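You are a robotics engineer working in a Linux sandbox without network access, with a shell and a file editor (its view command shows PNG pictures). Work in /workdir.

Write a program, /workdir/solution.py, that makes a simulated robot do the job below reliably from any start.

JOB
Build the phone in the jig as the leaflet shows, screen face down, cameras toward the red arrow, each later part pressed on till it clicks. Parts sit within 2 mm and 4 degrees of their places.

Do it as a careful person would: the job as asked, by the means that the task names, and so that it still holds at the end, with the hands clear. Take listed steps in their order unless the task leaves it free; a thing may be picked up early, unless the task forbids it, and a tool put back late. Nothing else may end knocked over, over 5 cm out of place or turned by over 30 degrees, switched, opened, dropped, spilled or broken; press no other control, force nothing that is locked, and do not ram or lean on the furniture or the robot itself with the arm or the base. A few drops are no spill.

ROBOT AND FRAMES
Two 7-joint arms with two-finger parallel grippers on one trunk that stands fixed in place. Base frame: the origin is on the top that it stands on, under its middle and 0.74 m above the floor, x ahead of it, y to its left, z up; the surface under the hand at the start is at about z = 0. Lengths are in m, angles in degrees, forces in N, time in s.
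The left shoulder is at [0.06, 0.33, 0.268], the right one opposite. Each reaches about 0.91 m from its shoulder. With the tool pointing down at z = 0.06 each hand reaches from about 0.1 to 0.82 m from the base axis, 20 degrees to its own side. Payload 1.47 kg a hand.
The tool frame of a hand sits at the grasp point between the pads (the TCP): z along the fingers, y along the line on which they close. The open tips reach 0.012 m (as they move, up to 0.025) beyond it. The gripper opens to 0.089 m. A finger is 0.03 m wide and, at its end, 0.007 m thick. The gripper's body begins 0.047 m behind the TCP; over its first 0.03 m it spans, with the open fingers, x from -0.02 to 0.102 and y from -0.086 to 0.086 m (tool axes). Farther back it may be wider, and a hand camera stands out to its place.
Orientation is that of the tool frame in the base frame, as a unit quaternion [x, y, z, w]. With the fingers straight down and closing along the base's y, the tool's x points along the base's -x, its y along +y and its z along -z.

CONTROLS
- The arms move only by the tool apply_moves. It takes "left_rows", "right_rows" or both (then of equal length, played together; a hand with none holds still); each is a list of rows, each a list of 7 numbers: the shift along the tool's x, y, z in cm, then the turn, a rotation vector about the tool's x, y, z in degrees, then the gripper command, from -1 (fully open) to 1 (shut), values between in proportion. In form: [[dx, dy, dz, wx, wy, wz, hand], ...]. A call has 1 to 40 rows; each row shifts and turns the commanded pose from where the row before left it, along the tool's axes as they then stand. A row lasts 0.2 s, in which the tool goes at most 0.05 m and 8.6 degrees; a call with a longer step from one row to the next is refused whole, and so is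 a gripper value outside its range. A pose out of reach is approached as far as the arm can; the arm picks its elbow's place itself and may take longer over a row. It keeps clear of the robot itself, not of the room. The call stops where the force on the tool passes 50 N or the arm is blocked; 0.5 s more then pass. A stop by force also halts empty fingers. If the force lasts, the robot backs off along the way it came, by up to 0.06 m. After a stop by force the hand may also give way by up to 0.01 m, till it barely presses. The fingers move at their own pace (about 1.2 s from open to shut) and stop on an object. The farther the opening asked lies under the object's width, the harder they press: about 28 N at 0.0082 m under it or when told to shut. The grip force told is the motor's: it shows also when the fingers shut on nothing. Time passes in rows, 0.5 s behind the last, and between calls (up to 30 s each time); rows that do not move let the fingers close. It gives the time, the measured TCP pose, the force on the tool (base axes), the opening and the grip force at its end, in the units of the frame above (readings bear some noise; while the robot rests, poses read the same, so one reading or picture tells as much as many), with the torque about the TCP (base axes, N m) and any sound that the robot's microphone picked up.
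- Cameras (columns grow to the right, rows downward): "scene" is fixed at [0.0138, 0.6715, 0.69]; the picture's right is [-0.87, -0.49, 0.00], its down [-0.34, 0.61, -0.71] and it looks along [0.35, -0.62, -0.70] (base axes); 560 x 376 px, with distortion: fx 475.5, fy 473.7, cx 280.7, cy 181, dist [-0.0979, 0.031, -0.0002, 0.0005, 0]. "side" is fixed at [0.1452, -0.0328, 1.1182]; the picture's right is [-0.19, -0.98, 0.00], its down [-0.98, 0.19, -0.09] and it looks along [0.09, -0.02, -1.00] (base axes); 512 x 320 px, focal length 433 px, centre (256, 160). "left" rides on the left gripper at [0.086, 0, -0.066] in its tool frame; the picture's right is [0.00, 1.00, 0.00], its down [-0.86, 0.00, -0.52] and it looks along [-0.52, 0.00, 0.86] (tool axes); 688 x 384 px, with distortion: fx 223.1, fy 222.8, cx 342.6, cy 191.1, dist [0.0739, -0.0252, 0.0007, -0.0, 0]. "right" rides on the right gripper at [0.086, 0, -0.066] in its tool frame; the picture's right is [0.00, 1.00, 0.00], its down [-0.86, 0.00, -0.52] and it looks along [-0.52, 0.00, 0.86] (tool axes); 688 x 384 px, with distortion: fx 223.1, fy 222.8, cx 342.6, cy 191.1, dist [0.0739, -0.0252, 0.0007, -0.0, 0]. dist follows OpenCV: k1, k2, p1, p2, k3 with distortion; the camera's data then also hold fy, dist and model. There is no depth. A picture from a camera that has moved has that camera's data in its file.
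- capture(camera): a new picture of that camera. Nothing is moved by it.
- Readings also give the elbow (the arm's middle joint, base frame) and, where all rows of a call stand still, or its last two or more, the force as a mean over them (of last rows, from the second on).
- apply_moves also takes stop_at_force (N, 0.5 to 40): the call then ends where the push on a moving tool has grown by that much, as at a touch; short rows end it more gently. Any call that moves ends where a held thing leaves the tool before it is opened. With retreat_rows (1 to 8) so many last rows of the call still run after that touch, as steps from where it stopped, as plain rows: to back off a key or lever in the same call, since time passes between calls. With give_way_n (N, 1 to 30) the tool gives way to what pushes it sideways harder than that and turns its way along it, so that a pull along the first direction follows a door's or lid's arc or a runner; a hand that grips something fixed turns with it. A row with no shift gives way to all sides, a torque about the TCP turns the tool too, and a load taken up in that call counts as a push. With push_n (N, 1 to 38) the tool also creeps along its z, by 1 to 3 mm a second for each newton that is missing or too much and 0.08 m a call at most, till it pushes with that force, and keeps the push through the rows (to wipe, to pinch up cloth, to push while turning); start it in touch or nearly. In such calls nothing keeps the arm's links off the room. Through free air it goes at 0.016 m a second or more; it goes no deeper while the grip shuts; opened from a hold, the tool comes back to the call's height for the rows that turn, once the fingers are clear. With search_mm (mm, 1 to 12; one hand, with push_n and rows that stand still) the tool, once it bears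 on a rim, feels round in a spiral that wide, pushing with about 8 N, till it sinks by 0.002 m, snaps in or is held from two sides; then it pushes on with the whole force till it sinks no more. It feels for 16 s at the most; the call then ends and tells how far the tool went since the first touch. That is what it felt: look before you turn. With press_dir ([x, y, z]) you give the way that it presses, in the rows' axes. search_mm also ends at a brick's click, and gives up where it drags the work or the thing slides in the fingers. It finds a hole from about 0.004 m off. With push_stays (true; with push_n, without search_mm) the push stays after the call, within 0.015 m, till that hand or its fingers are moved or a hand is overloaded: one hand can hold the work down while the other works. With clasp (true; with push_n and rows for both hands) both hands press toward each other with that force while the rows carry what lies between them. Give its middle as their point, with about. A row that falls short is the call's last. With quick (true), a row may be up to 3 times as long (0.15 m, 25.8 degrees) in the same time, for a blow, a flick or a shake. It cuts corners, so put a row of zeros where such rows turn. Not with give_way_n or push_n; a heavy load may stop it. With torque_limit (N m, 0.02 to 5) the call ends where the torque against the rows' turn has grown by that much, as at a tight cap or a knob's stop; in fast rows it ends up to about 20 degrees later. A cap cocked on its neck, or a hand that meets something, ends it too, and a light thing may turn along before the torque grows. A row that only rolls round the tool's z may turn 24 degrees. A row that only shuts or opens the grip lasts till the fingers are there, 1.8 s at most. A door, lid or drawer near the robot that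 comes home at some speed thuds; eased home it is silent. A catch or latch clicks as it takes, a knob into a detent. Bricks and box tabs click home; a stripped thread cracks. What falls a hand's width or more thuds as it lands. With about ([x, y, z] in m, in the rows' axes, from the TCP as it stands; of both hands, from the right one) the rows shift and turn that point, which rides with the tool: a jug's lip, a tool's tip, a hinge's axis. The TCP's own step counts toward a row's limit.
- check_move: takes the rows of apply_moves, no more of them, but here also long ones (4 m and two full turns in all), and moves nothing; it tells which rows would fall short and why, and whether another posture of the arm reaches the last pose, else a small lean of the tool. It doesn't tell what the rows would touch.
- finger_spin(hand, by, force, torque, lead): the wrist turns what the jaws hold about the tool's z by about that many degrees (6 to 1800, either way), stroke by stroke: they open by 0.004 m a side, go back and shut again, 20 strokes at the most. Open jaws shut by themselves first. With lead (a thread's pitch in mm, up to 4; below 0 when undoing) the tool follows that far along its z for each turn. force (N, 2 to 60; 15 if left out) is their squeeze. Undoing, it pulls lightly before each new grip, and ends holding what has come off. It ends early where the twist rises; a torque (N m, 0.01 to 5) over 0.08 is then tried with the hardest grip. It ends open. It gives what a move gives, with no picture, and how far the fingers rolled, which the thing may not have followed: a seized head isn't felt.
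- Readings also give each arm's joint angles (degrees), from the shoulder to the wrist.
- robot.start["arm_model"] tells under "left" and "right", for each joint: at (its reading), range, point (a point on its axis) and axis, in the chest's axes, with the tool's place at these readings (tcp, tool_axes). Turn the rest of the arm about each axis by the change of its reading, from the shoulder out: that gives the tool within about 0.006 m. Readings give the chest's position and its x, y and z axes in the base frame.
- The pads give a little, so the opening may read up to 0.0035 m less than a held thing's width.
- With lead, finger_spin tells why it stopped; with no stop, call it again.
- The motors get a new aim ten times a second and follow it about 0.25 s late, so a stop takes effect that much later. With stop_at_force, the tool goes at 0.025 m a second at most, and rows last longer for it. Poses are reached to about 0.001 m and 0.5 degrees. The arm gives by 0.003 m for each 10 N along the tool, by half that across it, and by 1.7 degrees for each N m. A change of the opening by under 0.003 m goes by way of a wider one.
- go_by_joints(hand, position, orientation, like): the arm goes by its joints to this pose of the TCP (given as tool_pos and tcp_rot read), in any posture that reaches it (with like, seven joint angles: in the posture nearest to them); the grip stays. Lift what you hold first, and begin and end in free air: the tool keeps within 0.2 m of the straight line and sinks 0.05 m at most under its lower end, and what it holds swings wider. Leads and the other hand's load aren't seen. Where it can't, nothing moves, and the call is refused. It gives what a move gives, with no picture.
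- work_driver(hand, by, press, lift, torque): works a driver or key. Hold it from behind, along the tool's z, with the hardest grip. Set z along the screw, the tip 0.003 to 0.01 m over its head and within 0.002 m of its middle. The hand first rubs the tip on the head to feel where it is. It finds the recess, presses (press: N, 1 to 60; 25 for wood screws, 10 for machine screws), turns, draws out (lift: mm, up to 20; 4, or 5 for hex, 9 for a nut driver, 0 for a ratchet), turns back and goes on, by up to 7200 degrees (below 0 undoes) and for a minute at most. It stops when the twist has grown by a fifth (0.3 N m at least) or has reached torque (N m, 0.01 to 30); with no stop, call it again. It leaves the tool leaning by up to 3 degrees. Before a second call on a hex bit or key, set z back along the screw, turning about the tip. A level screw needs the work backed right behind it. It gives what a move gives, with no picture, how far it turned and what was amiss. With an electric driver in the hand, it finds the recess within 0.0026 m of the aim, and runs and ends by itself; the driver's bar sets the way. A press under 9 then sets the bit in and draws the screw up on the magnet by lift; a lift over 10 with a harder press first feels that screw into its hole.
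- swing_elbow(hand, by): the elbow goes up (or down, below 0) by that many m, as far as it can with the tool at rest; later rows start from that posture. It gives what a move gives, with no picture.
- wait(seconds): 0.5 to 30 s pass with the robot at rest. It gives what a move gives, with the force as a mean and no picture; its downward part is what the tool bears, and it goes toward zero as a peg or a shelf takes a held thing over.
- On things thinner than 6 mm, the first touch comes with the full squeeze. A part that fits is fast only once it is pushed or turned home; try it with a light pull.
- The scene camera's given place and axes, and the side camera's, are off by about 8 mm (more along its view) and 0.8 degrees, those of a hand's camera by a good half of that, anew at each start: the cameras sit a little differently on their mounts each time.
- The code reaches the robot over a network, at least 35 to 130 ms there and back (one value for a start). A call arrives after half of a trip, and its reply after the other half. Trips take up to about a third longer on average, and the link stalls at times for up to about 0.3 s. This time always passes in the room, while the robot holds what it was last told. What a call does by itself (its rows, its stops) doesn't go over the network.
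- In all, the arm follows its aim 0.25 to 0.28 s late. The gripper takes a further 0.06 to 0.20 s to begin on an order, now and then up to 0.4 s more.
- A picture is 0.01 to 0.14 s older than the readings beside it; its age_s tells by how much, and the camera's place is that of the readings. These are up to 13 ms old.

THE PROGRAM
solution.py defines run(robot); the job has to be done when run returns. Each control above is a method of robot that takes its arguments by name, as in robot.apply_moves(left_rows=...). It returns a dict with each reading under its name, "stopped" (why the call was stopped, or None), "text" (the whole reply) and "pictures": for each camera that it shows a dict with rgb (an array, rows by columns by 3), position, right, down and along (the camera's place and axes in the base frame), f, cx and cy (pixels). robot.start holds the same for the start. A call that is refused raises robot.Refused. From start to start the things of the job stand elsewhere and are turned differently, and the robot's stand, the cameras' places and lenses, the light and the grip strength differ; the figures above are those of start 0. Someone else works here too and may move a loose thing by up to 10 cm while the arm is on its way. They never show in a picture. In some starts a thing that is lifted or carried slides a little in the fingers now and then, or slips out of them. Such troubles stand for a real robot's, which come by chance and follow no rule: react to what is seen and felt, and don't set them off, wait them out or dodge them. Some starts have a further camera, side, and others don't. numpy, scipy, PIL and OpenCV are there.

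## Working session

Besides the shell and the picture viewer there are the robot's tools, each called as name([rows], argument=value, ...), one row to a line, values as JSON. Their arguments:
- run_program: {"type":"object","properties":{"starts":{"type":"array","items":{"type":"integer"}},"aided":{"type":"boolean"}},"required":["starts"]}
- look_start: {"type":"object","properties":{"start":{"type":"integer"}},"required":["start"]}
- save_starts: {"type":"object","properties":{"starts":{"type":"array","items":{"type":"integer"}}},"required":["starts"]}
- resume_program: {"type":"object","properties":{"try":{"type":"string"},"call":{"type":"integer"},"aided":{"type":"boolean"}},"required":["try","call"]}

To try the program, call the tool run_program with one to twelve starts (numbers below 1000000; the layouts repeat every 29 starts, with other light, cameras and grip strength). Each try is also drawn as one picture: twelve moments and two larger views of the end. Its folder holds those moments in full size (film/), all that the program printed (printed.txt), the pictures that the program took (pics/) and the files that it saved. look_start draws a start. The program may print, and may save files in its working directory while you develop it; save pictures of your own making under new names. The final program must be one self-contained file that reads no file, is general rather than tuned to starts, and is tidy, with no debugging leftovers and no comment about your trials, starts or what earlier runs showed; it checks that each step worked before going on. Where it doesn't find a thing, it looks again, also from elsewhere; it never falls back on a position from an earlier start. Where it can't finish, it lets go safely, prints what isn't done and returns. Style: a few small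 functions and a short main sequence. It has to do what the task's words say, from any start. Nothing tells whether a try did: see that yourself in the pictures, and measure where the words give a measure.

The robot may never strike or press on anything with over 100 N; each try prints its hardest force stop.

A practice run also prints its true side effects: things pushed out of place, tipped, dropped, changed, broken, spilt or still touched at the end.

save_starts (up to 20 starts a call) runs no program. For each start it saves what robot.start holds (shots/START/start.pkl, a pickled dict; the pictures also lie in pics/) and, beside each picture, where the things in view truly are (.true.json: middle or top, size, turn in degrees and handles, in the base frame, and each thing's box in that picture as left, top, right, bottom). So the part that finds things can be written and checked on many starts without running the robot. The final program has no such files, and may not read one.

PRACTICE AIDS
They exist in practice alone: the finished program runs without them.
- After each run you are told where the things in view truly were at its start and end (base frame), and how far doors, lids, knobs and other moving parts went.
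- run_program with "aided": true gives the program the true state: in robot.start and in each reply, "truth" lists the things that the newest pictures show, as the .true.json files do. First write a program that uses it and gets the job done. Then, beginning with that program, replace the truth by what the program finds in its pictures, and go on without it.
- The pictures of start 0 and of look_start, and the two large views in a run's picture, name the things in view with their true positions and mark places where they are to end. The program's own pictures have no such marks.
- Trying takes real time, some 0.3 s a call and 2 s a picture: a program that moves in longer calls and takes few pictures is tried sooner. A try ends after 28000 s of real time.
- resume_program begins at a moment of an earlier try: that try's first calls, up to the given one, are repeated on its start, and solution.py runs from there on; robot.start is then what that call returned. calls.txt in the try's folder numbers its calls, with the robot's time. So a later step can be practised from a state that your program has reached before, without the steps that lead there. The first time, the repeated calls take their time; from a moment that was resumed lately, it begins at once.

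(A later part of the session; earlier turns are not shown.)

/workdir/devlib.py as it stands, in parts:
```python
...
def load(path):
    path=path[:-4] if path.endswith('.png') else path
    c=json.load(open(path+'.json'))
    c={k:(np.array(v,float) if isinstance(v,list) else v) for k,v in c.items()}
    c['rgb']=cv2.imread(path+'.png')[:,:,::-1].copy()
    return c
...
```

View /workdir/runs/013_start13/film.png

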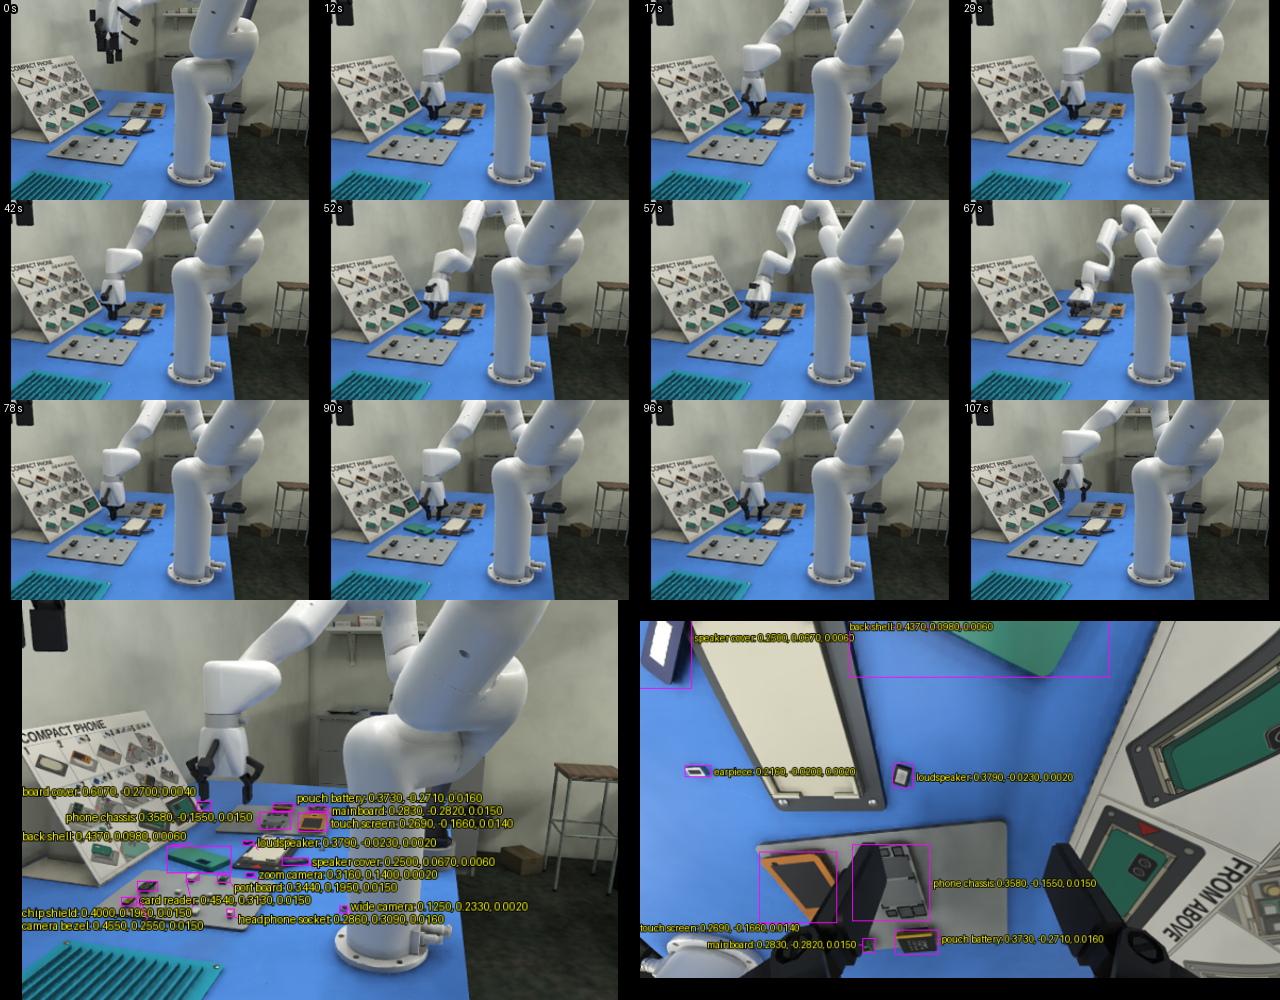

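```bash
cd /workdir; ls; cat vis.py; cat xl.py
```

```text
__pycache__
cal12.pkl
cal13.pkl
cal15.pkl
dev_list.py
dev_list2.py
devlib.py
dimfit.py
explib.py
j0.pkl
jigs.pkl
mdl_dev.py
pics
runs
sheet.py
shots
solution.py
start0
study.py
t1.py
t10.py
t2.py
t3.py
t4.py
t5.py
t6.py
t7.py
t8.py
t9.py
v
vis.py
xl.py
import numpy as np, cv2
from scipy.spatial.transform import Rotation as Rot

def pose(x=0., y=0., z=0., yaw=0.):
    T = np.eye(4); T[:3, :3] = Rot.from_euler('z', yaw, degrees=True).as_matrix(); T[:3, 3] = x, y, z
    return T
def twist(v):
    T = np.eye(4); T[:3, :3] = Rot.from_rotvec(v[3:]).as_matrix(); T[:3, 3] = v[:3]
    return T
def untwist(T): return np.r_[T[:3, 3], Rot.from_matrix(T[:3, :3]).as_rotvec()]
def apply(T, P): return np.asarray(P, float) @ T[:3, :3].T + T[:3, 3]
inv = np.linalg.inv

class View:
    def __init__(s, pic, T=None):
        s.rgb = pic['rgb']; s.f = np.array([pic['f'], pic.get('fy', pic['f'])]); s.c = np.array([pic['cx'], pic['cy']])
        s.dist = np.array(pic.get('dist', np.zeros(5)), float)
        s.T = np.eye(4); s.T[:3, :3] = Rot.from_matrix(np.array([pic['right'], pic['down'], pic['along']]).T).as_matrix(); s.T[:3, 3] = np.array(pic['position'])*1000
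        s.raw = s.T.copy(); s.blur = 0.7; s.mask = np.ones(s.rgb.shape[:2], np.float32)
    def pixels(s, Q):
        z = np.maximum(Q[..., 2], 1.)
        x, y = np.clip(Q[..., 0]/z, -1.9, 1.9), np.clip(Q[..., 1]/z, -1.9, 1.9); r2 = np.minimum(x*x+y*y, 3.6); d = s.dist
        k = 1+r2*(d[0]+r2*(d[1]+r2*d[4]))
        return np.stack([x*k+2*d[2]*x*y+d[3]*(r2+2*x*x), y*k+d[2]*(r2+2*y*y)+2*d[3]*x*y], -1)*s.f+s.c
    def project(s, P): return s.pixels(apply(inv(s.T), P))
    def rays(s, uv):
        K = np.array([[s.f[0], 0, s.c[0]], [0, s.f[1], s.c[1]], [0, 0, 1]])
        n = cv2.undistortPoints(np.array(uv, float).reshape(-1, 1, 2), K, s.dist).reshape(-1, 2)
        return np.c_[n, np.ones(len(n))]
    def on_level(s, uv, z):
        r = s.rays(uv) @ s.T[:3, :3].T
        return s.T[:3, 3]+r*((z-s.T[2, 3])/r[:, 2])[:, None]

def outline(x, y, lx, ly, r=0.):
    pts = []
    for k, (sx, sy) in enumerate([(1, 1), (-1, 1), (-1, -1), (1, -1)]):
        for a in np.radians(90*k+(np.linspace(0, 90, 5) if r else np.zeros(1))):
            pts.append((x+sx*(lx/2-r)+r*np.cos(a), y+sy*(ly/2-r)+r*np.sin(a)))
    return np.array(pts)
def box(x, y, lx, ly, z0, z1, colour, r=0.): return outline(x, y, lx, ly, r), z0, z1, colour
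def disc(x, y, d, z0, z1, colour): return box(x, y, d, d, z0, z1, colour, d/2-1e-3)
def subdivide(P, step=15.):
    Q = np.roll(P, -1, 0)
    return np.vstack([np.linspace(a, b, int(np.linalg.norm(b-a)/step)+1, endpoint=False) for a, b in zip(P, Q)])

class Model:
    def __init__(s, prisms):
        verts, s.faces, s.colours, s.normals, centres, owner = [], [], [None], [np.zeros(3)], [], []
        labels = {}; n = 0; s.spans = []; fn = []; fp = []
        for i, (P, z0, z1, colour) in enumerate(prisms):
            lo, hi = np.c_[P, np.full(len(P), z0)], np.c_[P, np.full(len(P), z1)]
            faces = [(hi, np.array([0, 0, 1.]))]
            if z1 > z0:
                faces.append((lo, np.array([0, 0, -1.])))
                for a in range(len(P)):
                    b = (a+1) % len(P); e = P[b]-P[a]
                    if np.linalg.norm(e) > 0.01:
                        faces.append((np.array([lo[a], lo[b], hi[b], hi[a]]), np.array([e[1], -e[0], 0])/np.linalg.norm(e)))
            for F, normal in faces:
                k = int(np.argmax(np.abs(normal)+[1e-3, 0, 0])); key = (colour, k, normal[k] > 0)
                if key not in labels:
                    labels[key] = len(s.colours); s.colours.append(colour); s.normals.append(np.eye(3)[k]*np.sign(normal[k]))
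                F = subdivide(F); verts.append(F); s.faces.append((n, n+len(F), labels[key])); n += len(F); fn.append(normal); fp.append(F[0]); owner.append(i)
            s.spans.append(np.r_[P.min(0), z0, P.max(0), z1])
        s.verts, s.fn, s.fp, s.owner, s.spans = np.vstack(verts), np.array(fn), np.array(fp), np.array(owner), np.array(s.spans)
        s.lo, s.hi = s.verts.min(0), s.verts.max(0)
    def draw(s, view, C, roi, ss):
        """label picture; C = pose of the model in the camera"""
        eye = inv(C)[:3, 3]
        uv = np.round((((view.pixels(apply(C, s.verts))-roi[:2]+.5)*ss-.5))*16).astype(np.int32)
        im = np.zeros((round((roi[3]-roi[1])*ss), round((roi[2]-roi[0])*ss)), np.uint8)
        front = np.flatnonzero(((eye-s.fp)*s.fn).sum(1) > 0)
        far = np.linalg.norm(np.clip(eye, s.spans[:, :3], s.spans[:, 3:])[:, :2]-eye[:2], axis=1)
        level = s.spans[:, 2] if eye[2] > s.lo[2] else -s.spans[:, 5]
        solid = s.spans[:, 5] > s.spans[:, 2]
        key = level*1e3+np.where(solid, -far, -500+np.arange(len(far)))*1e-3
        for k in front[np.lexsort((np.abs(s.fn[front, 2]), key[s.owner[front]]))]:
            a, b, label = s.faces[k]
            cv2.fillPoly(im, [uv[a:b]], label, cv2.LINE_8, 4)
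        return im

def blur(A, sigma): return cv2.GaussianBlur(A, (0, 0), sigma, borderType=cv2.BORDER_REPLICATE).reshape(A.shape)

class Patch:
    """The piece of a picture round a model, at a resolution that suits the model's size."""
    def __init__(s, model, view, C, coarse=1, soft=0.5):
        s.model, s.view = model, view
        uv = view.pixels(apply(C, model.verts)); h, w = view.rgb.shape[:2]
        s.step = k = int(coarse*np.ceil(np.sqrt(np.prod(np.ptp(uv, axis=0))+1)/170))
        lo = np.clip(np.floor(uv.min(0))-7*k, 0, [w-4*k, h-4*k]).astype(int); hi = np.clip(np.ceil(uv.max(0))+7*k, lo+4*k, [w, h]).astype(int)
        s.w, s.h = (hi-lo)//k; s.roi = np.r_[lo, lo+[s.w*k, s.h*k]]; s.soft = soft
        crop = lambda a: cv2.resize(a[s.roi[1]:s.roi[3], s.roi[0]:s.roi[2]].astype(np.float32), (s.w, s.h), interpolation=cv2.INTER_AREA)
        s.I = blur(crop(view.rgb), soft); s.Ih = s.I-blur(s.I, 3); s.free = cv2.erode(crop(view.mask), np.ones((3, 3))) > 0.99
        s.cell = (np.arange(s.h*4)[:, None]//4*s.w+np.arange(s.w*4)//4)
        v, u = np.mgrid[:s.h, :s.w]; s.rays = view.rays(np.c_[u.ravel(), v.ravel()]*k+lo+(k-1)/2).reshape(s.h, s.w, 3)
    def cover(s, C, model=None):
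        model = model or s.model; K = len(model.colours)
        im = model.draw(s.view, C, s.roi, 4/s.step)
        A = np.bincount((s.cell*K+im).ravel(), minlength=s.h*s.w*K).reshape(s.h, s.w, K).astype(np.float32)/16
        return blur(A, np.hypot(s.view.blur/s.step, s.soft))
    def compare(s, C):
        A = s.cover(C); K = A.shape[2]; Ah = A-blur(A, 3)
        s.on = on = ((Ah*Ah).sum(2) > 0.001) & s.free
        a, b = Ah[on], s.Ih[on]; Af = A[s.free]
        N0 = 0.01*Af.T @ Af+0.02*(np.eye(K)-1/K)+1e-6*np.eye(K); b0 = 0.01*Af.T @ s.I[s.free]
        wt = np.ones(len(a), np.float32)
        for _ in range(2):
            aw = a*wt[:, None]
            s.col = np.linalg.solve(aw.T @ a+N0, aw.T @ b+b0).astype(np.float32)
            s.r = b-a @ s.col; e = (s.r**2).sum(1); wt = 1/(1+e/(6*np.median(e)+20))
        s.wt, s.A, s.S, s.Sh = wt, A, A @ s.col, Ah @ s.col
        s.var = (wt*e).mean()*10
    def jacobian(s, C):
        """How the painted picture changes with a small twist of the model in its own frame."""
        m = s.model; Ci = inv(C); ray = s.rays[s.on]; d = ray @ Ci[:3, :3].T; eye = Ci[:3, 3]
        if (m.hi-m.lo)[:2].max() > 20: t = (0.3*m.lo[2]+0.7*m.hi[2]-eye[2])/d[:, 2]
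        else: t = ((m.lo+m.hi)/2-eye) @ d.T/(d*d).sum(1)
        P = eye+d*t[:, None]; k = s.view.f[0]/s.step/t[:, None]*(1+0.1*np.minimum((ray[:, :2]**2).sum(1), 1))[:, None]
        J = 0
        for axis in (0, 1):
            row = (C[axis, :3]-ray[:, axis:axis+1]*C[2, :3])*k
            grad = cv2.Sobel(s.Sh, -1, 1-axis, axis, ksize=1)[s.on]/2
            J = J-grad[:, :, None]*np.c_[row, np.cross(P, row)][:, None, :]
        return J
    def normal(s, C, J=None):
        if J is None: s.compare(C); J = s.jacobian(C)
        Jw = (J*s.wt[:, None, None]).reshape(-1, J.shape[2])/s.var
        return Jw.T @ J.reshape(Jw.shape), Jw.T @ s.r.ravel()

def fit_single(model, view, C, sig=(10, 10, 10, .2, .2, .2), stages=((3, 1.2, 6), (2, 1., 4), (1, .8, 3), (1, .5, 3))):
    C0 = C; W = np.diag(1/np.array(sig, float)**2)
    for coarse, soft, n in stages:
        p = Patch(model, view, C, coarse, soft)
        for _ in range(n):
            H, g = p.normal(C)
            C = C @ twist(np.linalg.solve(H+W, g-W @ untwist(inv(C0) @ C)))
    return C, H, p
import numpy as np, time, os, sys, pickle, re
from vis import *
np.set_printoptions(suppress=True,linewidth=200,precision=2)
NOM=np.eye(4); NOM[:3,:3]=Rot.from_rotvec(np.radians([-24.42,-24.40,87.55])).as_matrix(); NOM[:3,3]=86.4,0,-66.3
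FLIP=twist([0,0,0,0,np.pi,0])
def tip(w): return 25.5-55+np.sqrt(55**2-(w/2-9)**2)
def tool(x,y,z,yaw,pitch=0): return pose(x,y,z,yaw)@twist([0,0,0,0,np.radians(180-pitch),0])
def up(T,dz): return pose(0,0,dz)@T
class Arm:
    def __init__(s,robot,h,bias=(0,0,0)):
        s.robot,s.h=robot,h; s.bias=np.array(bias,float); s.read(robot.start); s.aim=s.T.copy(); s.shots=[]; s.g=1-s.w/44.4 if s.f<5 else 1.; s.g=float(np.clip(s.g,-1,1))
    def read(s,r):
        s.T=np.eye(4); s.T[:3,:3]=Rot.from_quat(r[s.h+'_tcp_rot']).as_matrix(); s.T[:3,3]=np.array(r[s.h+'_tool_pos'])*1000+s.bias
        s.r=r; s.w=r[s.h+'_grip_width']*1000; s.f=r[s.h+'_gripper_force']; s.F=np.array(r[s.h+'_force'])
    def rows(s,B,step=45,turn=8):
        A=s.aim; w=Rot.from_matrix(A[:3,:3].T@B[:3,:3]).as_rotvec(); d=B[:3,3]-A[:3,3]
        n=int(max(1,np.ceil(np.linalg.norm(d)/step),np.ceil(np.degrees(np.linalg.norm(w))/turn))); out=[]
        for i in range(1,n+1):
            v=untwist(inv(s.aim)@pose(*d*i/n)@A@twist(np.r_[0,0,0,w*i/n]))
            r=np.r_[np.round(v[:3]/10,2),np.round(np.degrees(v[3:]),1)]
            s.aim=s.aim@twist(np.r_[r[:3]*10,np.radians(r[3:])]); out.append([float(v) for v in r]+[s.g])
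        return out
    def call(s,rows,tag='',quiet=False,**k):
        while len(rows)>40:
            s.robot.apply_moves(**{s.h+'_rows':rows[:40]}); rows=rows[40:]
        r=s.robot.apply_moves(**{s.h+'_rows':rows},**k); s.read(r)
        e=s.T[:3,3]-s.aim[:3,3]
        if not quiet: print(tag,'at',s.T[:3,3],'e',e,'F',s.F,'M',r[s.h+'_torque'],'w %.1f f %.0f'%(s.w,s.f),'STOP' if r['stopped'] else '',[l[:170] for l in r['text'].split('\n') if not re.match('(left|right)(_| joints allow)|chest|time',l) and 'as much as was asked' not in l] or '')
        if r['stopped'] or 'push_n' in k: s.aim[2,3]=s.T[2,3]-(k.get('push_n',0)*0.36)
        if r['stopped'] and 'as much as was asked' not in r['stopped']: s.aim=s.T.copy()
        return r
    def go(s,*Ts,step=45,tail=0,**k):
        return s.call(sum([s.rows(T,step) for T in Ts],[])+[[0,0,0,0,0,0,s.g]]*tail,**k)
    def reach(s,T,tag='',tol=(.4,.4,.3),**k):
        s.go(T,tail=1,quiet=True,**k)
        for i in range(8):
            d=T[:3,3]-s.T[:3,3]
            if (abs(d)<tol).all(): break
            s.go(pose(*(0.6*d))@s.aim,tail=1,quiet=True)
        if tag: print(tag,'reach',i,s.T[:3,3]-T[:3,3],'aim',s.aim[:3,3]-T[:3,3],np.degrees(untwist(inv(T)@s.T)[3:]))
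    def grip(s,w,**k):
        s.g=float(np.clip(1-w/44.4,-1,1)); return s.call([[0,0,0,0,0,0,s.g]]*2,**k)
    def shot(s,tag=''):
        c=s.robot.capture(camera=s.h)['pictures'][s.h]; c.update(Tread=s.T.copy(),tag=tag,hand=s.h,width=s.w); s.shots.append(c)
        pickle.dump(s.shots,open(s.h+'.pkl','wb')); return c
def pick(A,P,w,ztip,yaw=0,sq=5,dx=0,tag='',clear=8):
    G=P@pose(0,0,0,yaw)@tool(dx,0,ztip+tip(w),0); A.g=float(1-(w+clear)/44.4)
    A.go(up(A.aim,max(0,80-A.aim[2,3])),up(G,80-G[2,3]),up(G,15),quiet=True); A.go(G,step=8,tail=1,quiet=True); A.grip(w-sq,tag=tag+' shut'); G=A.T.copy(); A.go(up(A.aim,10),step=8,quiet=True); A.go(up(A.aim,25),quiet=True); A.shot(tag+' held'); return inv(P)@G
def place(A,P,G,w,forces=(),tag='',opening=4):
    T=P@G; A.go(up(T,80-T[2,3]),up(T,6),tail=2,quiet=True); A.shot(tag+' over')
    A.go(up(T,-2),step=2,stop_at_force=2.5,tag=tag+' touch'); print('   off',A.T[:3,3]-T[:3,3])
    for f in forces: A.call([[0,0,0,0,0,0,A.g]]*5,push_n=f,tag='push%d'%f)
    if forces: A.go(up(A.aim,A.T[2,3]-A.aim[2,3]),quiet=True)
    A.grip(w+opening,tag='open'); A.go(up(T,25),step=15,quiet=True); A.shot(tag+' let go')
def press(A,P,forces,yaw=0,w=0,tag=''):
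    T=P@tool(0,0,tip(w),yaw); A.grip(w,quiet=True); A.go(up(T,25),up(T,5),quiet=True)
    A.go(up(T,-3),step=2,stop_at_force=2.5,tag=tag+' touch'); print('   off',A.T[:3,3]-T[:3,3])
    for f in forces:
        r=A.call([[0,0,0,0,0,0,A.g]]*5,push_n=f,tag='push%d'%f)
        if 'heard' in r['text']: break
    A.go(up(T,25),step=15,quiet=True); A.grip(70,quiet=True); A.shot(tag+' pressed')
def tell(A,names):
    r=A.robot.capture(camera=A.h)
    for t in r.get('truth',[]):
        if any(n in t['name'] for n in names): print('      T',t['name'],np.array(t['centre'])*1000,t['yaw'],t['tilt'],t['foot_top_z'])
def corner(P,w,z,yaw,pitch):
    s=np.sign(pitch); return P@tool(0,0,z,yaw,pitch)@pose(-15*s,0,-tip(w)+0.3)

def where(A,name):
    for t in A.robot.capture(camera=A.h).get('truth',[]):
        if name in t['name']: return pose(t['centre'][0]*1000,t['centre'][1]*1000,t['foot_top_z'][0]*1000,t['yaw'])
def heard(r): return ' '.join(l[7:] for l in r['text'].split('\n') if l.startswith('heard'))
def scan(A,P,G,offs,force=3):
    for o in offs:
        T=P@pose(*o[:2],0,o[2])@G; A.go(up(T,8),quiet=True); A.reach(up(T,3),tol=(.3,.3,1))
        a=(inv(P)@A.T@inv(G))[:3,3]
        r=A.go(up(A.aim,-6),step=1,stop_at_force=1.5,quiet=True); h=heard(r); b=(inv(P)@A.T@inv(G))[:3,3]
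        r=A.call([[0,0,0,0,0,0,A.g]]*4,push_n=force,press_dir=[float(v) for v in -A.T[2,:3]],quiet=True); c=(inv(P)@A.T@inv(G))[:3,3]
        print(o,a,b,h,c,heard(r),A.F,A.w)
        A.aim=A.T.copy()
        if h or heard(r): return True
        A.go(up(A.aim,6),quiet=True)
```

```bash
cd /workdir; cat dimfit.py; cat mdl_dev.py; cat study.py; cat devlib.py; cat t3.py; cat solution.py
```

```text
from vis import *
def adj(T):
    R,t=T[:3,:3],T[:3,3]; K=np.array([[0,-t[2],t[1]],[t[2],0,-t[0]],[-t[1],t[0],0]])
    return np.block([[R,K@R],[np.zeros((3,3)),R]])
def bundle(factory,P,free,views,T,X,stages,sigX=(5,5,5,.01,.01,.01),sigV=(.3,.3,.3,.001,.001,.001),sigT=(5,5,1e-3,1e-5,1e-5,.1),dsig=2.,verbose=True,E=None,h=0.3):
    """camera = raw @ X @ E_i"""
    P=dict(P); P0=dict(P); T0=T; X0=X; n=len(views); nd=len(free); E=E or [np.eye(4) for v in views]
    for coarse,soft,its in stages:
      for it in range(its):
        M=factory(**P); Mp=[(factory(**{**P,k:P[k]+h}),factory(**{**P,k:P[k]-h})) for k in free]
        N=12+nd+6*n; H=np.zeros((N,N)); g=np.zeros(N); ps=[]
        for i,v in enumerate(views):
            v.T=v.raw@X@E[i]; C=inv(v.T)@T
            p=Patch(M,v,C,coarse,soft); p.compare(C); J=p.jacobian(C); ps.append(p)
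            Jc=-J@adj(inv(C)); cols=[J,Jc]
            for a,b in Mp:
                d=(p.cover(C,a)-p.cover(C,b))@p.col/(2*h); cols.append((d-blur(d,3))[p.on][:,:,None])
            cols.append(Jc)
            Hi,gi=p.normal(C,np.concatenate(cols,2)); idx=np.r_[:12+nd,12+nd+6*i:18+nd+6*i]
            H[np.ix_(idx,idx)]+=Hi; g[idx]+=gi
        w=1/np.r_[sigT,sigX,[dsig]*nd,list(sigV)*n]**2
        x0=np.r_[untwist(inv(T0)@T),untwist(inv(X0)@X),[P[k]-P0[k] for k in free],np.concatenate([untwist(e) for e in E])]
        H+=np.diag(w); d=np.linalg.solve(H,g-w*x0)
        T=T@twist(d[:6]); X=X@twist(d[6:12])
        for j,k in enumerate(free): P[k]+=np.clip(d[12+j],-1.5,1.5)
        E=[e@twist(d[12+nd+6*i:18+nd+6*i]) for i,e in enumerate(E)]
      if verbose: print('stage',coarse,'rms',np.round(np.mean([np.sqrt((p.r**2).mean()) for p in ps]),2),'T',T[:3,3],np.degrees(untwist(T)[3:]),'X',untwist(X)*[1,1,1,57.3,57.3,57.3])
    sd=np.sqrt(np.diag(inv(H)))
    if verbose and free: print('  '+', '.join('%s=%.2f(%.2f)'%(k,P[k],sd[12+j]) for j,k in enumerate(free)))
    return P,T,X,E,ps
from vis import *
JP=dict(pl=171,pw=94,pz=6,pr=6,bl=132,bw=66.5,bz=14,wi=62.6,wj=29.4,wt=3.2,ww=20,wz=18,sx=77,sy=38,sd=7,sz=7,t0=-83,t1=-70,tw=11)
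def jig(pl,pw,pz,pr,bl,bw,bz,wi,wj,wt,ww,wz,sx,sy,sd,sz,t0,t1,tw):
    P=[box(0,0,pl,pw,0,pz,'plate',pr),(np.array([(t1,0),(t0,tw),(t0,-tw)]),pz,pz,'red'),box(0,0,bl,bw,pz,bz,'cream')]
    for a in (1,-1):
        for b in (1,-1):
            P+=[box(a*(wi+wt/2),b*(wj+wt-ww/2),wt,ww,bz,wz,'stop%d%d'%(a,b)),box(a*(wi+wt-ww/2),b*(wj+wt/2),ww,wt,bz,wz,'stop%d%d'%(a,b))]
    return Model(P)
import devlib,pickle,time,sys,json,glob,os
from mdl_dev import *
from dimfit import *
JP.update(pl=175,pw=95.4,pz=5.6,bl=133,bw=67.2,bz=13.8,t0=-84.8,t1=-70.2,tw=10.8,wz=18.2,wi=62.4,wj=29.4,wt=3.6,ww=19.7)
def truth(s):
    T={}
    for f in glob.glob(f'/workdir/shots/{s}/pics/*.true.json'):
        for t in json.load(open(f))['things']: T[t['name']]=t
    if 'camera bezel' not in T:
        t=dict(T['card reader']); a=np.radians(t['yaw']); t['centre']=list(np.array(t['centre'])+0.058*np.array([np.cos(a),np.sin(a),0])); T['camera bezel']=t
    return T
def get(s):
    raw=pickle.load(open(glob.glob(f'/workdir/runs/007_start{s}/*.pkl')[0],'rb'))
    V=[View(c) for c in raw]
    for v,c in zip(V,raw): v.tag=c['tag']; v.start=s
    f=f'/workdir/cal{s}.pkl'
    if not os.path.exists(f):
        _,x,y,_=pickle.load(open('jigs.pkl','rb'))[s]
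        S=[v for v in V if v.tag=='jig']
        P,T,X,E,ps=bundle(jig,JP,[],S,pose(x,y,0,-90),np.eye(4),[(6,1.5,6),(4,1.2,5),(2,1.2,4),(1,1,3),(1,.5,3)],sigV=(.2,.2,.2,.001,.001,.001),sigT=(15,15,1e-3,1e-5,1e-5,.1))
        print([round(float(np.sqrt((p.r**2).mean())),1) for p in ps])
        pickle.dump((T,X),open(f,'wb'))
    T,X=pickle.load(open(f,'rb'))
    for v in V: v.T=v.raw@X
    return V,T,X
def crop(v,P,r,size=220):
    """virtual camera looking at P, radius r mm"""
    d=P-v.T[:3,3]; D=np.linalg.norm(d); d/=D; x=v.T[:3,0]-d*(v.T[:3,0]@d); x/=np.linalg.norm(x); y=np.cross(d,x)
    g=np.linspace(-r,r,size); Q=P-g[None,:,None]*x-g[:,None,None]*y
    uv=v.project(Q).astype(np.float32); return cv2.remap(v.rgb,uv[...,0],uv[...,1],cv2.INTER_CUBIC)
def top(v,T,half,res,z):
    xs=(np.arange(int(2*half[0]*res))+.5)/res-half[0]; ys=half[1]-(np.arange(int(2*half[1]*res))+.5)/res
    X,Y=np.meshgrid(xs,ys); uv=v.project(apply(T,np.stack([X,Y,X*0+z],-1))).astype(np.float32)
    return cv2.remap(v.rgb,uv[...,0],uv[...,1],cv2.INTER_CUBIC)
if __name__=='__main__':
    rows=[]
    for s,names in ((13,['earpiece','loudspeaker','zoom camera']),(12,['selfie camera','wide camera','headphone socket']),(15,['vibration motor','port board','chip shield'])):
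        V,T,X=get(s); Tr=truth(s)
        for n in names:
            t=Tr[n]; ims=[crop(v,np.array(t['centre'])*1000,max(t['size'])*500+4) for v in V if v.tag==n]
            rows+=(ims+[ims[0]*0]*6)[:6]
    devlib.save('a',devlib.grid(rows,6))
import json,glob,pickle,os
import numpy as np, cv2
def load(path):
    path=path[:-4] if path.endswith('.png') else path
    c=json.load(open(path+'.json'))
    c={k:(np.array(v,float) if isinstance(v,list) else v) for k,v in c.items()}
    c['rgb']=cv2.imread(path+'.png')[:,:,::-1].copy()
    return c
def K(c): return np.array([[c['f'],0,c['cx']],[0,c.get('fy',c['f']),c['cy']],[0,0,1.]])
def D(c): return np.array(c.get('dist',np.zeros(5)),float)
def Rc(c): return np.array([c['right'],c['down'],c['along']])
def rays(c,uv):
    n=cv2.undistortPoints(np.array(uv,float).reshape(-1,1,2),K(c),D(c)).reshape(-1,2)
    return np.c_[n,np.ones(len(n))]@Rc(c)
def onz(c,uv,z):
    r=rays(c,uv); t=(z-c['position'][2])/r[:,2]
    return c['position']+r*t[:,None]
def proj(c,P):
    q=(np.asarray(P,float)-c['position'])@Rc(c).T
    x=q[...,0]/q[...,2]; y=q[...,1]/q[...,2]; d=D(c); r2=x*x+y*y
    k=1+d[0]*r2+d[1]*r2*r2+d[4]*r2**3
    xd=x*k+2*d[2]*x*y+d[3]*(r2+2*x*x); yd=y*k+d[2]*(r2+2*y*y)+2*d[3]*x*y
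    return np.stack([c['f']*xd+c['cx'],c.get('fy',c['f'])*yd+c['cy']],-1)
def tri(obs):
    A=np.zeros((3,3));b=np.zeros(3)
    for c,uv in obs:
        r=rays(c,[uv])[0]; r/=np.linalg.norm(r); M=np.eye(3)-np.outer(r,r); A+=M; b+=M@c['position']
    return np.linalg.solve(A,b)
def save(name,rgb,scale=1):
    im=np.clip(rgb,0,255).astype(np.uint8)
    if scale!=1: im=cv2.resize(im,None,fx=scale,fy=scale,interpolation=cv2.INTER_CUBIC)
    cv2.imwrite('/workdir/v/'+name+'.png',im[:,:,::-1] if im.ndim==3 else im)
def grid(ims,n):
    h=max(i.shape[0] for i in ims); w=max(i.shape[1] for i in ims)
    ims=[np.pad(i,((0,h-i.shape[0]),(0,w-i.shape[1]),(0,0))) for i in ims]
    while len(ims)%n: ims.append(ims[0]*0)
    return np.vstack([np.hstack(ims[k:k+n]) for k in range(0,len(ims),n)])
def ortho(c,T,half,res=10,z=0.0):
    """c in mm; T part pose 4x4 (mm); picture of the plane z of the part frame, x right, y up"""
    xs=(np.arange(int(2*half[0]*res))+.5)/res-half[0]; ys=half[1]-(np.arange(int(2*half[1]*res))+.5)/res
    X,Y=np.meshgrid(xs,ys); P=np.stack([X,Y,X*0+z],-1)@T[:3,:3].T+T[:3,3]
    uv=proj(c,P).astype(np.float32)
    return cv2.remap(c['rgb'],uv[...,0],uv[...,1],cv2.INTER_CUBIC)
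def ticks(im,half,res,step=10,lines=False):
    im=np.ascontiguousarray(im).copy()
    for v in np.arange(-(half[0]//step)*step,half[0],step):
        u=int((v+half[0])*res); cv2.line(im,(u,0),(u,im.shape[0] if lines else 8),(255,255,0),1); cv2.putText(im,'%g'%v,(u+2,20),0,0.4,(255,255,0))
    for v in np.arange(-(half[1]//step)*step,half[1],step):
        u=int((half[1]-v)*res); cv2.line(im,(0,u),(im.shape[1] if lines else 8,u),(255,255,0),1); cv2.putText(im,'%g'%v,(10,u+4),0,0.4,(255,255,0))
    return im
def pose(x,y,z,yaw):
    T=np.eye(4); a=np.radians(yaw); T[:2,:2]=[[np.cos(a),-np.sin(a)],[np.sin(a),np.cos(a)]]; T[:3,3]=x,y,z; return T
def mm(c):
    c=dict(c); c['position']=np.array(c['position'])*1000
    if 'p' in c: c['p']=c['p']*1000
    return c
np.set_printoptions(suppress=True,linewidth=200,precision=3)
import devlib,pickle,time,sys
from vis import *
def ortho(v,x0,y0,nx,ny,mmpp,z):
    X,Y=np.meshgrid(x0+np.arange(nx)*mmpp,y0+np.arange(ny)*mmpp); P=np.stack([X,Y,X*0+z],-1)
    uv=v.project(P).astype(np.float32)
    return cv2.remap(v.rgb,uv[...,0],uv[...,1],cv2.INTER_LINEAR)
def templ(yaw):
    im=np.zeros((110*4,110*4,3),np.uint8); im[:]=(65,110,180)
    for P,c in [(outline(0,0,175,96,6),(65,70,80)),(np.array([(-70,0),(-85,11),(-85,-11)]),(150,35,35)),(outline(0,0,133,67),(175,175,160))]:
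        Q=apply(pose(0,0,0,yaw),np.c_[P,P[:,0]*0])[:,:2]*2+220; cv2.fillPoly(im,[Q.round().astype(np.int32)],c)
    return cv2.resize(im,(110,110),interpolation=cv2.INTER_AREA)[8:-8,25:-25]
out={}
for s in range(29):
    st=pickle.load(open(f'shots/{s}/start.pkl','rb')); res=[]
    for cam in ('left','right','side'):
        v=View(st['pictures'][cam]); im=ortho(v,0,-300,250,350,2,10)
        best=(0,)
        for yaw in range(-110,-69,3):
            r=cv2.matchTemplate(im,templ(yaw),cv2.TM_CCOEFF_NORMED); _,m,_,l=cv2.minMaxLoc(r)
            if m>best[0]: best=(round(m,2),(l[0]+29.5)*2,-300+(l[1]+46.5)*2,yaw)
        res.append(best)
    out[s]=max(res); print(s,max(res),end='; ')
pickle.dump(out,open('jigs.pkl','wb'))
import sys; sys.path.insert(0,'/workdir')
from xl import *
def run(robot):
    J,X=pickle.load(open('/workdir/cal13.pkl','rb')); B=pose(-.14,.32); J=B@J
    A=Arm(robot,'right',(0,0,0)); A.grip(14,quiet=True)
    P=B@pose(215.5,-20.8,0,-88.5)
    G=corner(P,7.5,1.6,90,-30); A.go(up(G,60),up(G,15),quiet=True); A.reach(G,step=4,tag='g'); A.grip(2.5,tag='shut'); G=inv(P)@A.T; G=pose(-apply(G,[-15,0,25])[0])@G
    P=J@pose(-52.8,0,17.8); A.go(up(A.aim,40),quiet=True); A.go(up(P@G,30),quiet=True)
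    for o in ((1.2,0.8),(-1,-1),(0,1.4),(-1.3,0)):
        T=P@pose(*o)@G; A.go(up(T,8),quiet=True); A.reach(up(T,3),tol=(.4,.4,1))
        r=A.go(up(A.aim,-6),step=1,stop_at_force=1.5,quiet=True); print(o,(inv(P)@A.T@inv(G))[:3,3],heard(r)); t=r['time']
        r=A.call([[0,0,0,0,0,0,A.g]]*2,push_n=3,search_mm=2,press_dir=[float(v) for v in -A.T[2,:3]],quiet=True)
        print((inv(P)@A.T@inv(G))[:3,3],A.F,A.w,r['time']-t,[l for l in r['text'].split('\n') if not re.match('(left|right)(_| joints allow)|chest|time',l)])
        A.aim=A.T.copy(); r=A.go(up(A.aim,8),step=1,tag='pull'); A.shot()
        if A.f<5: break
```

View /workdir/start0/pics/000_scene.png

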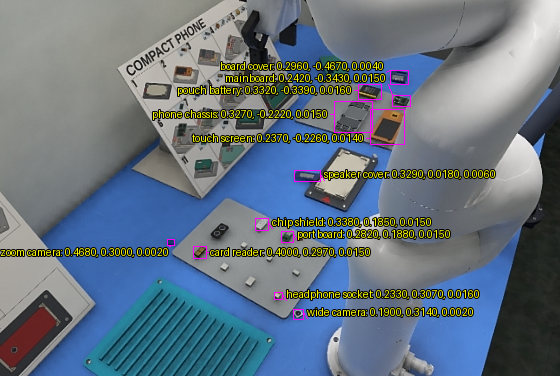

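View /workdir/start0/pics/000_left.png

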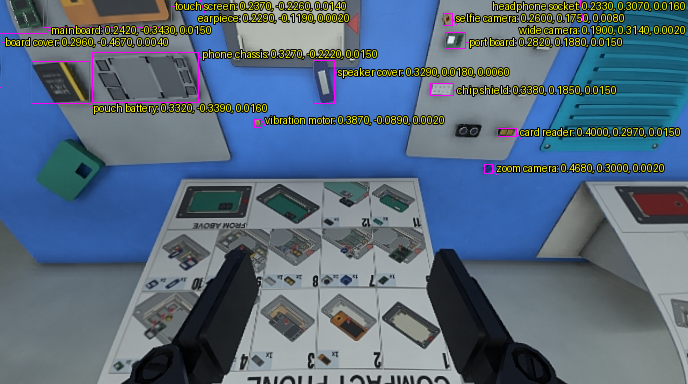

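```bash
cd /workdir; cat t10.py; cat dev_list2.py; ls shots/0 shots/0/pics; python -c "
import pickle
s=pickle.load(open('shots/0/start.pkl','rb'));print(s.keys());print(s['arm_model']['left']);print({k:v for k,v in s['pictures']['left'].items() if k!='rgb'})"
```

```text
from study import *
import sys
def plain(lx,ly,h,dx,dy,ox,r=0.): return Model([box(0,0,lx,ly,0,h,'a',r),box(ox,0,dx,dy,h,h,'b')])
def cam(l,h,d,h2): return Model([box(0,0,l,l,0,h,'a'),disc(0,0,d,h,h2,'b')])
def motor(d,h): return Model([disc(0,0,d,0,h,'a')])
def port(lx,ly,h,ux,ul,uw,uh,cx,cl,cw,ch): return Model([box(0,0,lx,ly,0,h,'a'),box(ux,0,ul,uw,h,uh,'b'),box(cx,0,cl,cw,h,ch,'c')])
def shield(lx,ly,h,px,py,d): return Model([box(0,0,lx,ly,0,h,'a',1)]+[disc(i*px,j*py,d,h,h,'b') for i in (-1.5,-.5,.5,1.5) for j in (-.5,.5)])
jobs=[(13,'earpiece',plain,dict(lx=8,ly=13,h=4,dx=4,dy=10,ox=0)),(13,'loudspeaker',plain,dict(lx=18,ly=13,h=5,dx=12,dy=9,ox=0)),
(13,'zoom camera',cam,dict(l=11,h=3.8,d=7.5,h2=4.3)),(12,'wide camera',cam,dict(l=13,h=3.8,d=9.5,h2=4.3)),(12,'selfie camera',plain,dict(lx=8,ly=8,h=4.6,dx=3.6,dy=3.6,ox=0)),
(12,'headphone socket',plain,dict(lx=10,ly=8,h=5,dx=3,dy=6,ox=3)),(15,'vibration motor',motor,dict(d=9,h=4)),
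(15,'port board',port,dict(lx=20,ly=15,h=1.5,ux=5.7,ul=8,uw=9,uh=4.6,cx=-5.5,cl=4,cw=10,ch=2.6)),(15,'chip shield',shield,dict(lx=27,ly=13,h=3,px=6,py=6,d=1.4))]
for s,n,f,P in jobs:
    V,T,X=get(s); t=truth(s)[n]; S=[v for v in V if v.tag==n]
    T0=pose(t['centre'][0]*1000,t['centre'][1]*1000,t['foot_top_z'][0]*1000,t['yaw'])
    kw=dict(sigX=(1e-3,)*3+(1e-6,)*3,sigV=(1,1,1,.001,.001,.001),sigT=(1,1,.01,1e-5,1e-5,.1),verbose=False,h=.2)
    P1,T1,_,E,ps=bundle(f,P,[],S,T0,X,[(1,1.2,4)],**kw)
    P1,T1,_,E,ps=bundle(f,P,list(P),S,T1,X,[(1,.6,8)],E=E,**kw)
    print(n,{k:round(float(v),2) for k,v in P1.items()},T1[:3,3],np.degrees(untwist(T1)[5]).round(1),'E',np.std([e[:2,3] for e in E],0),t['foot_top_z'])
import json,glob,sys,collections
P=collections.defaultdict(list)
for s in range(29):
    T={}
    for f in glob.glob(f'shots/{s}/pics/*.true.json'):
        for t in json.load(open(f))['things']: T[t['name']]=t
    for n,t in T.items(): P[n].append((s,t))
for n,L in P.items():
    print('==',n,L[0][1]['size'])
    print('  '+' | '.join('%d:%.0f,%.0f,%.0f y%d%s'%(s,*[1000*c for c in t['centre']],t['yaw'],' T%d'%t['tilt'] if t['tilt'] else '') for s,t in L))
shots/0:
pics
start.pkl

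shots/0/pics:
000_left.json
000_left.png
000_left.true.json
000_right.json
000_right.png
000_right.true.json
000_scene.json
000_scene.png
000_scene.true.json
000_side.json
000_side.png
000_side.true.json
dict_keys(['stopped', 'text', 'time', 'left_tool_pos', 'left_tcp_rot', 'left_force', 'left_torque', 'left_grip_width', 'left_gripper_force', 'left_joint angles', 'left_elbow', 'right_tool_pos', 'right_tcp_rot', 'right_force', 'right_torque', 'right_grip_width', 'right_gripper_force', 'right_joint angles', 'right_elbow', 'chest position', 'chest axes', 'pictures', 'arm_model'])
{'at': [40.36, -8.38, 0.57, 114.26, 0.08, 74.12, -139.08], 'range': [[-175.0, 175.0], [-116.0, 118.0], [-175.0, 175.0], [-3.0, 181.0], [-175.0, 175.0], [-95.0, 178.0], [-175.0, 175.0]], 'point': [[0.06, 0.33, 0.0], [0.06, 0.33, 0.0], [0.0274, 0.3577, 0.2899], [0.0667, 0.3236, 0.2976], [0.3316, 0.094, 0.2784], [0.3316, 0.094, 0.2784], [0.3891, 0.0442, 0.1814]], 'axis': [[0.0, 0.0, -1.0], [0.6476, 0.762, 0.0], [0.1111, -0.0944, -0.9893], [0.655, 0.7556, 0.0014], [-0.727, 0.6297, 0.2736], [0.6547, 0.7559, 0.0001], [0.0, 0.0, 1.0]], 'slides': [False, False, False, False, False, False, False], 'tcp': [0.3891, 0.0442, 0.0316], 'tool_axes': [[-1.0, -0.0003, 0.0], [-0.0003, 1.0, 0.0], [0.0, 0.0, -1.0]]}
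{'position': array([0.302 , 0.0446, 0.3658]), 'right': array([2.e-04, 1.e+00, 3.e-04]), 'down': array([ 8.557e-01, -3.000e-04,  5.176e-01]), 'along': array([ 5.176e-01,  3.000e-04, -8.557e-01]), 'f': 223.1, 'cx': 342.6, 'cy': 191.1, 'fy': 222.8, 'dist': array([ 0.0739, -0.0252,  0.0007, -0.    ,  0.    ]), 'model': 'radial', 'age_s': 0.048}
```

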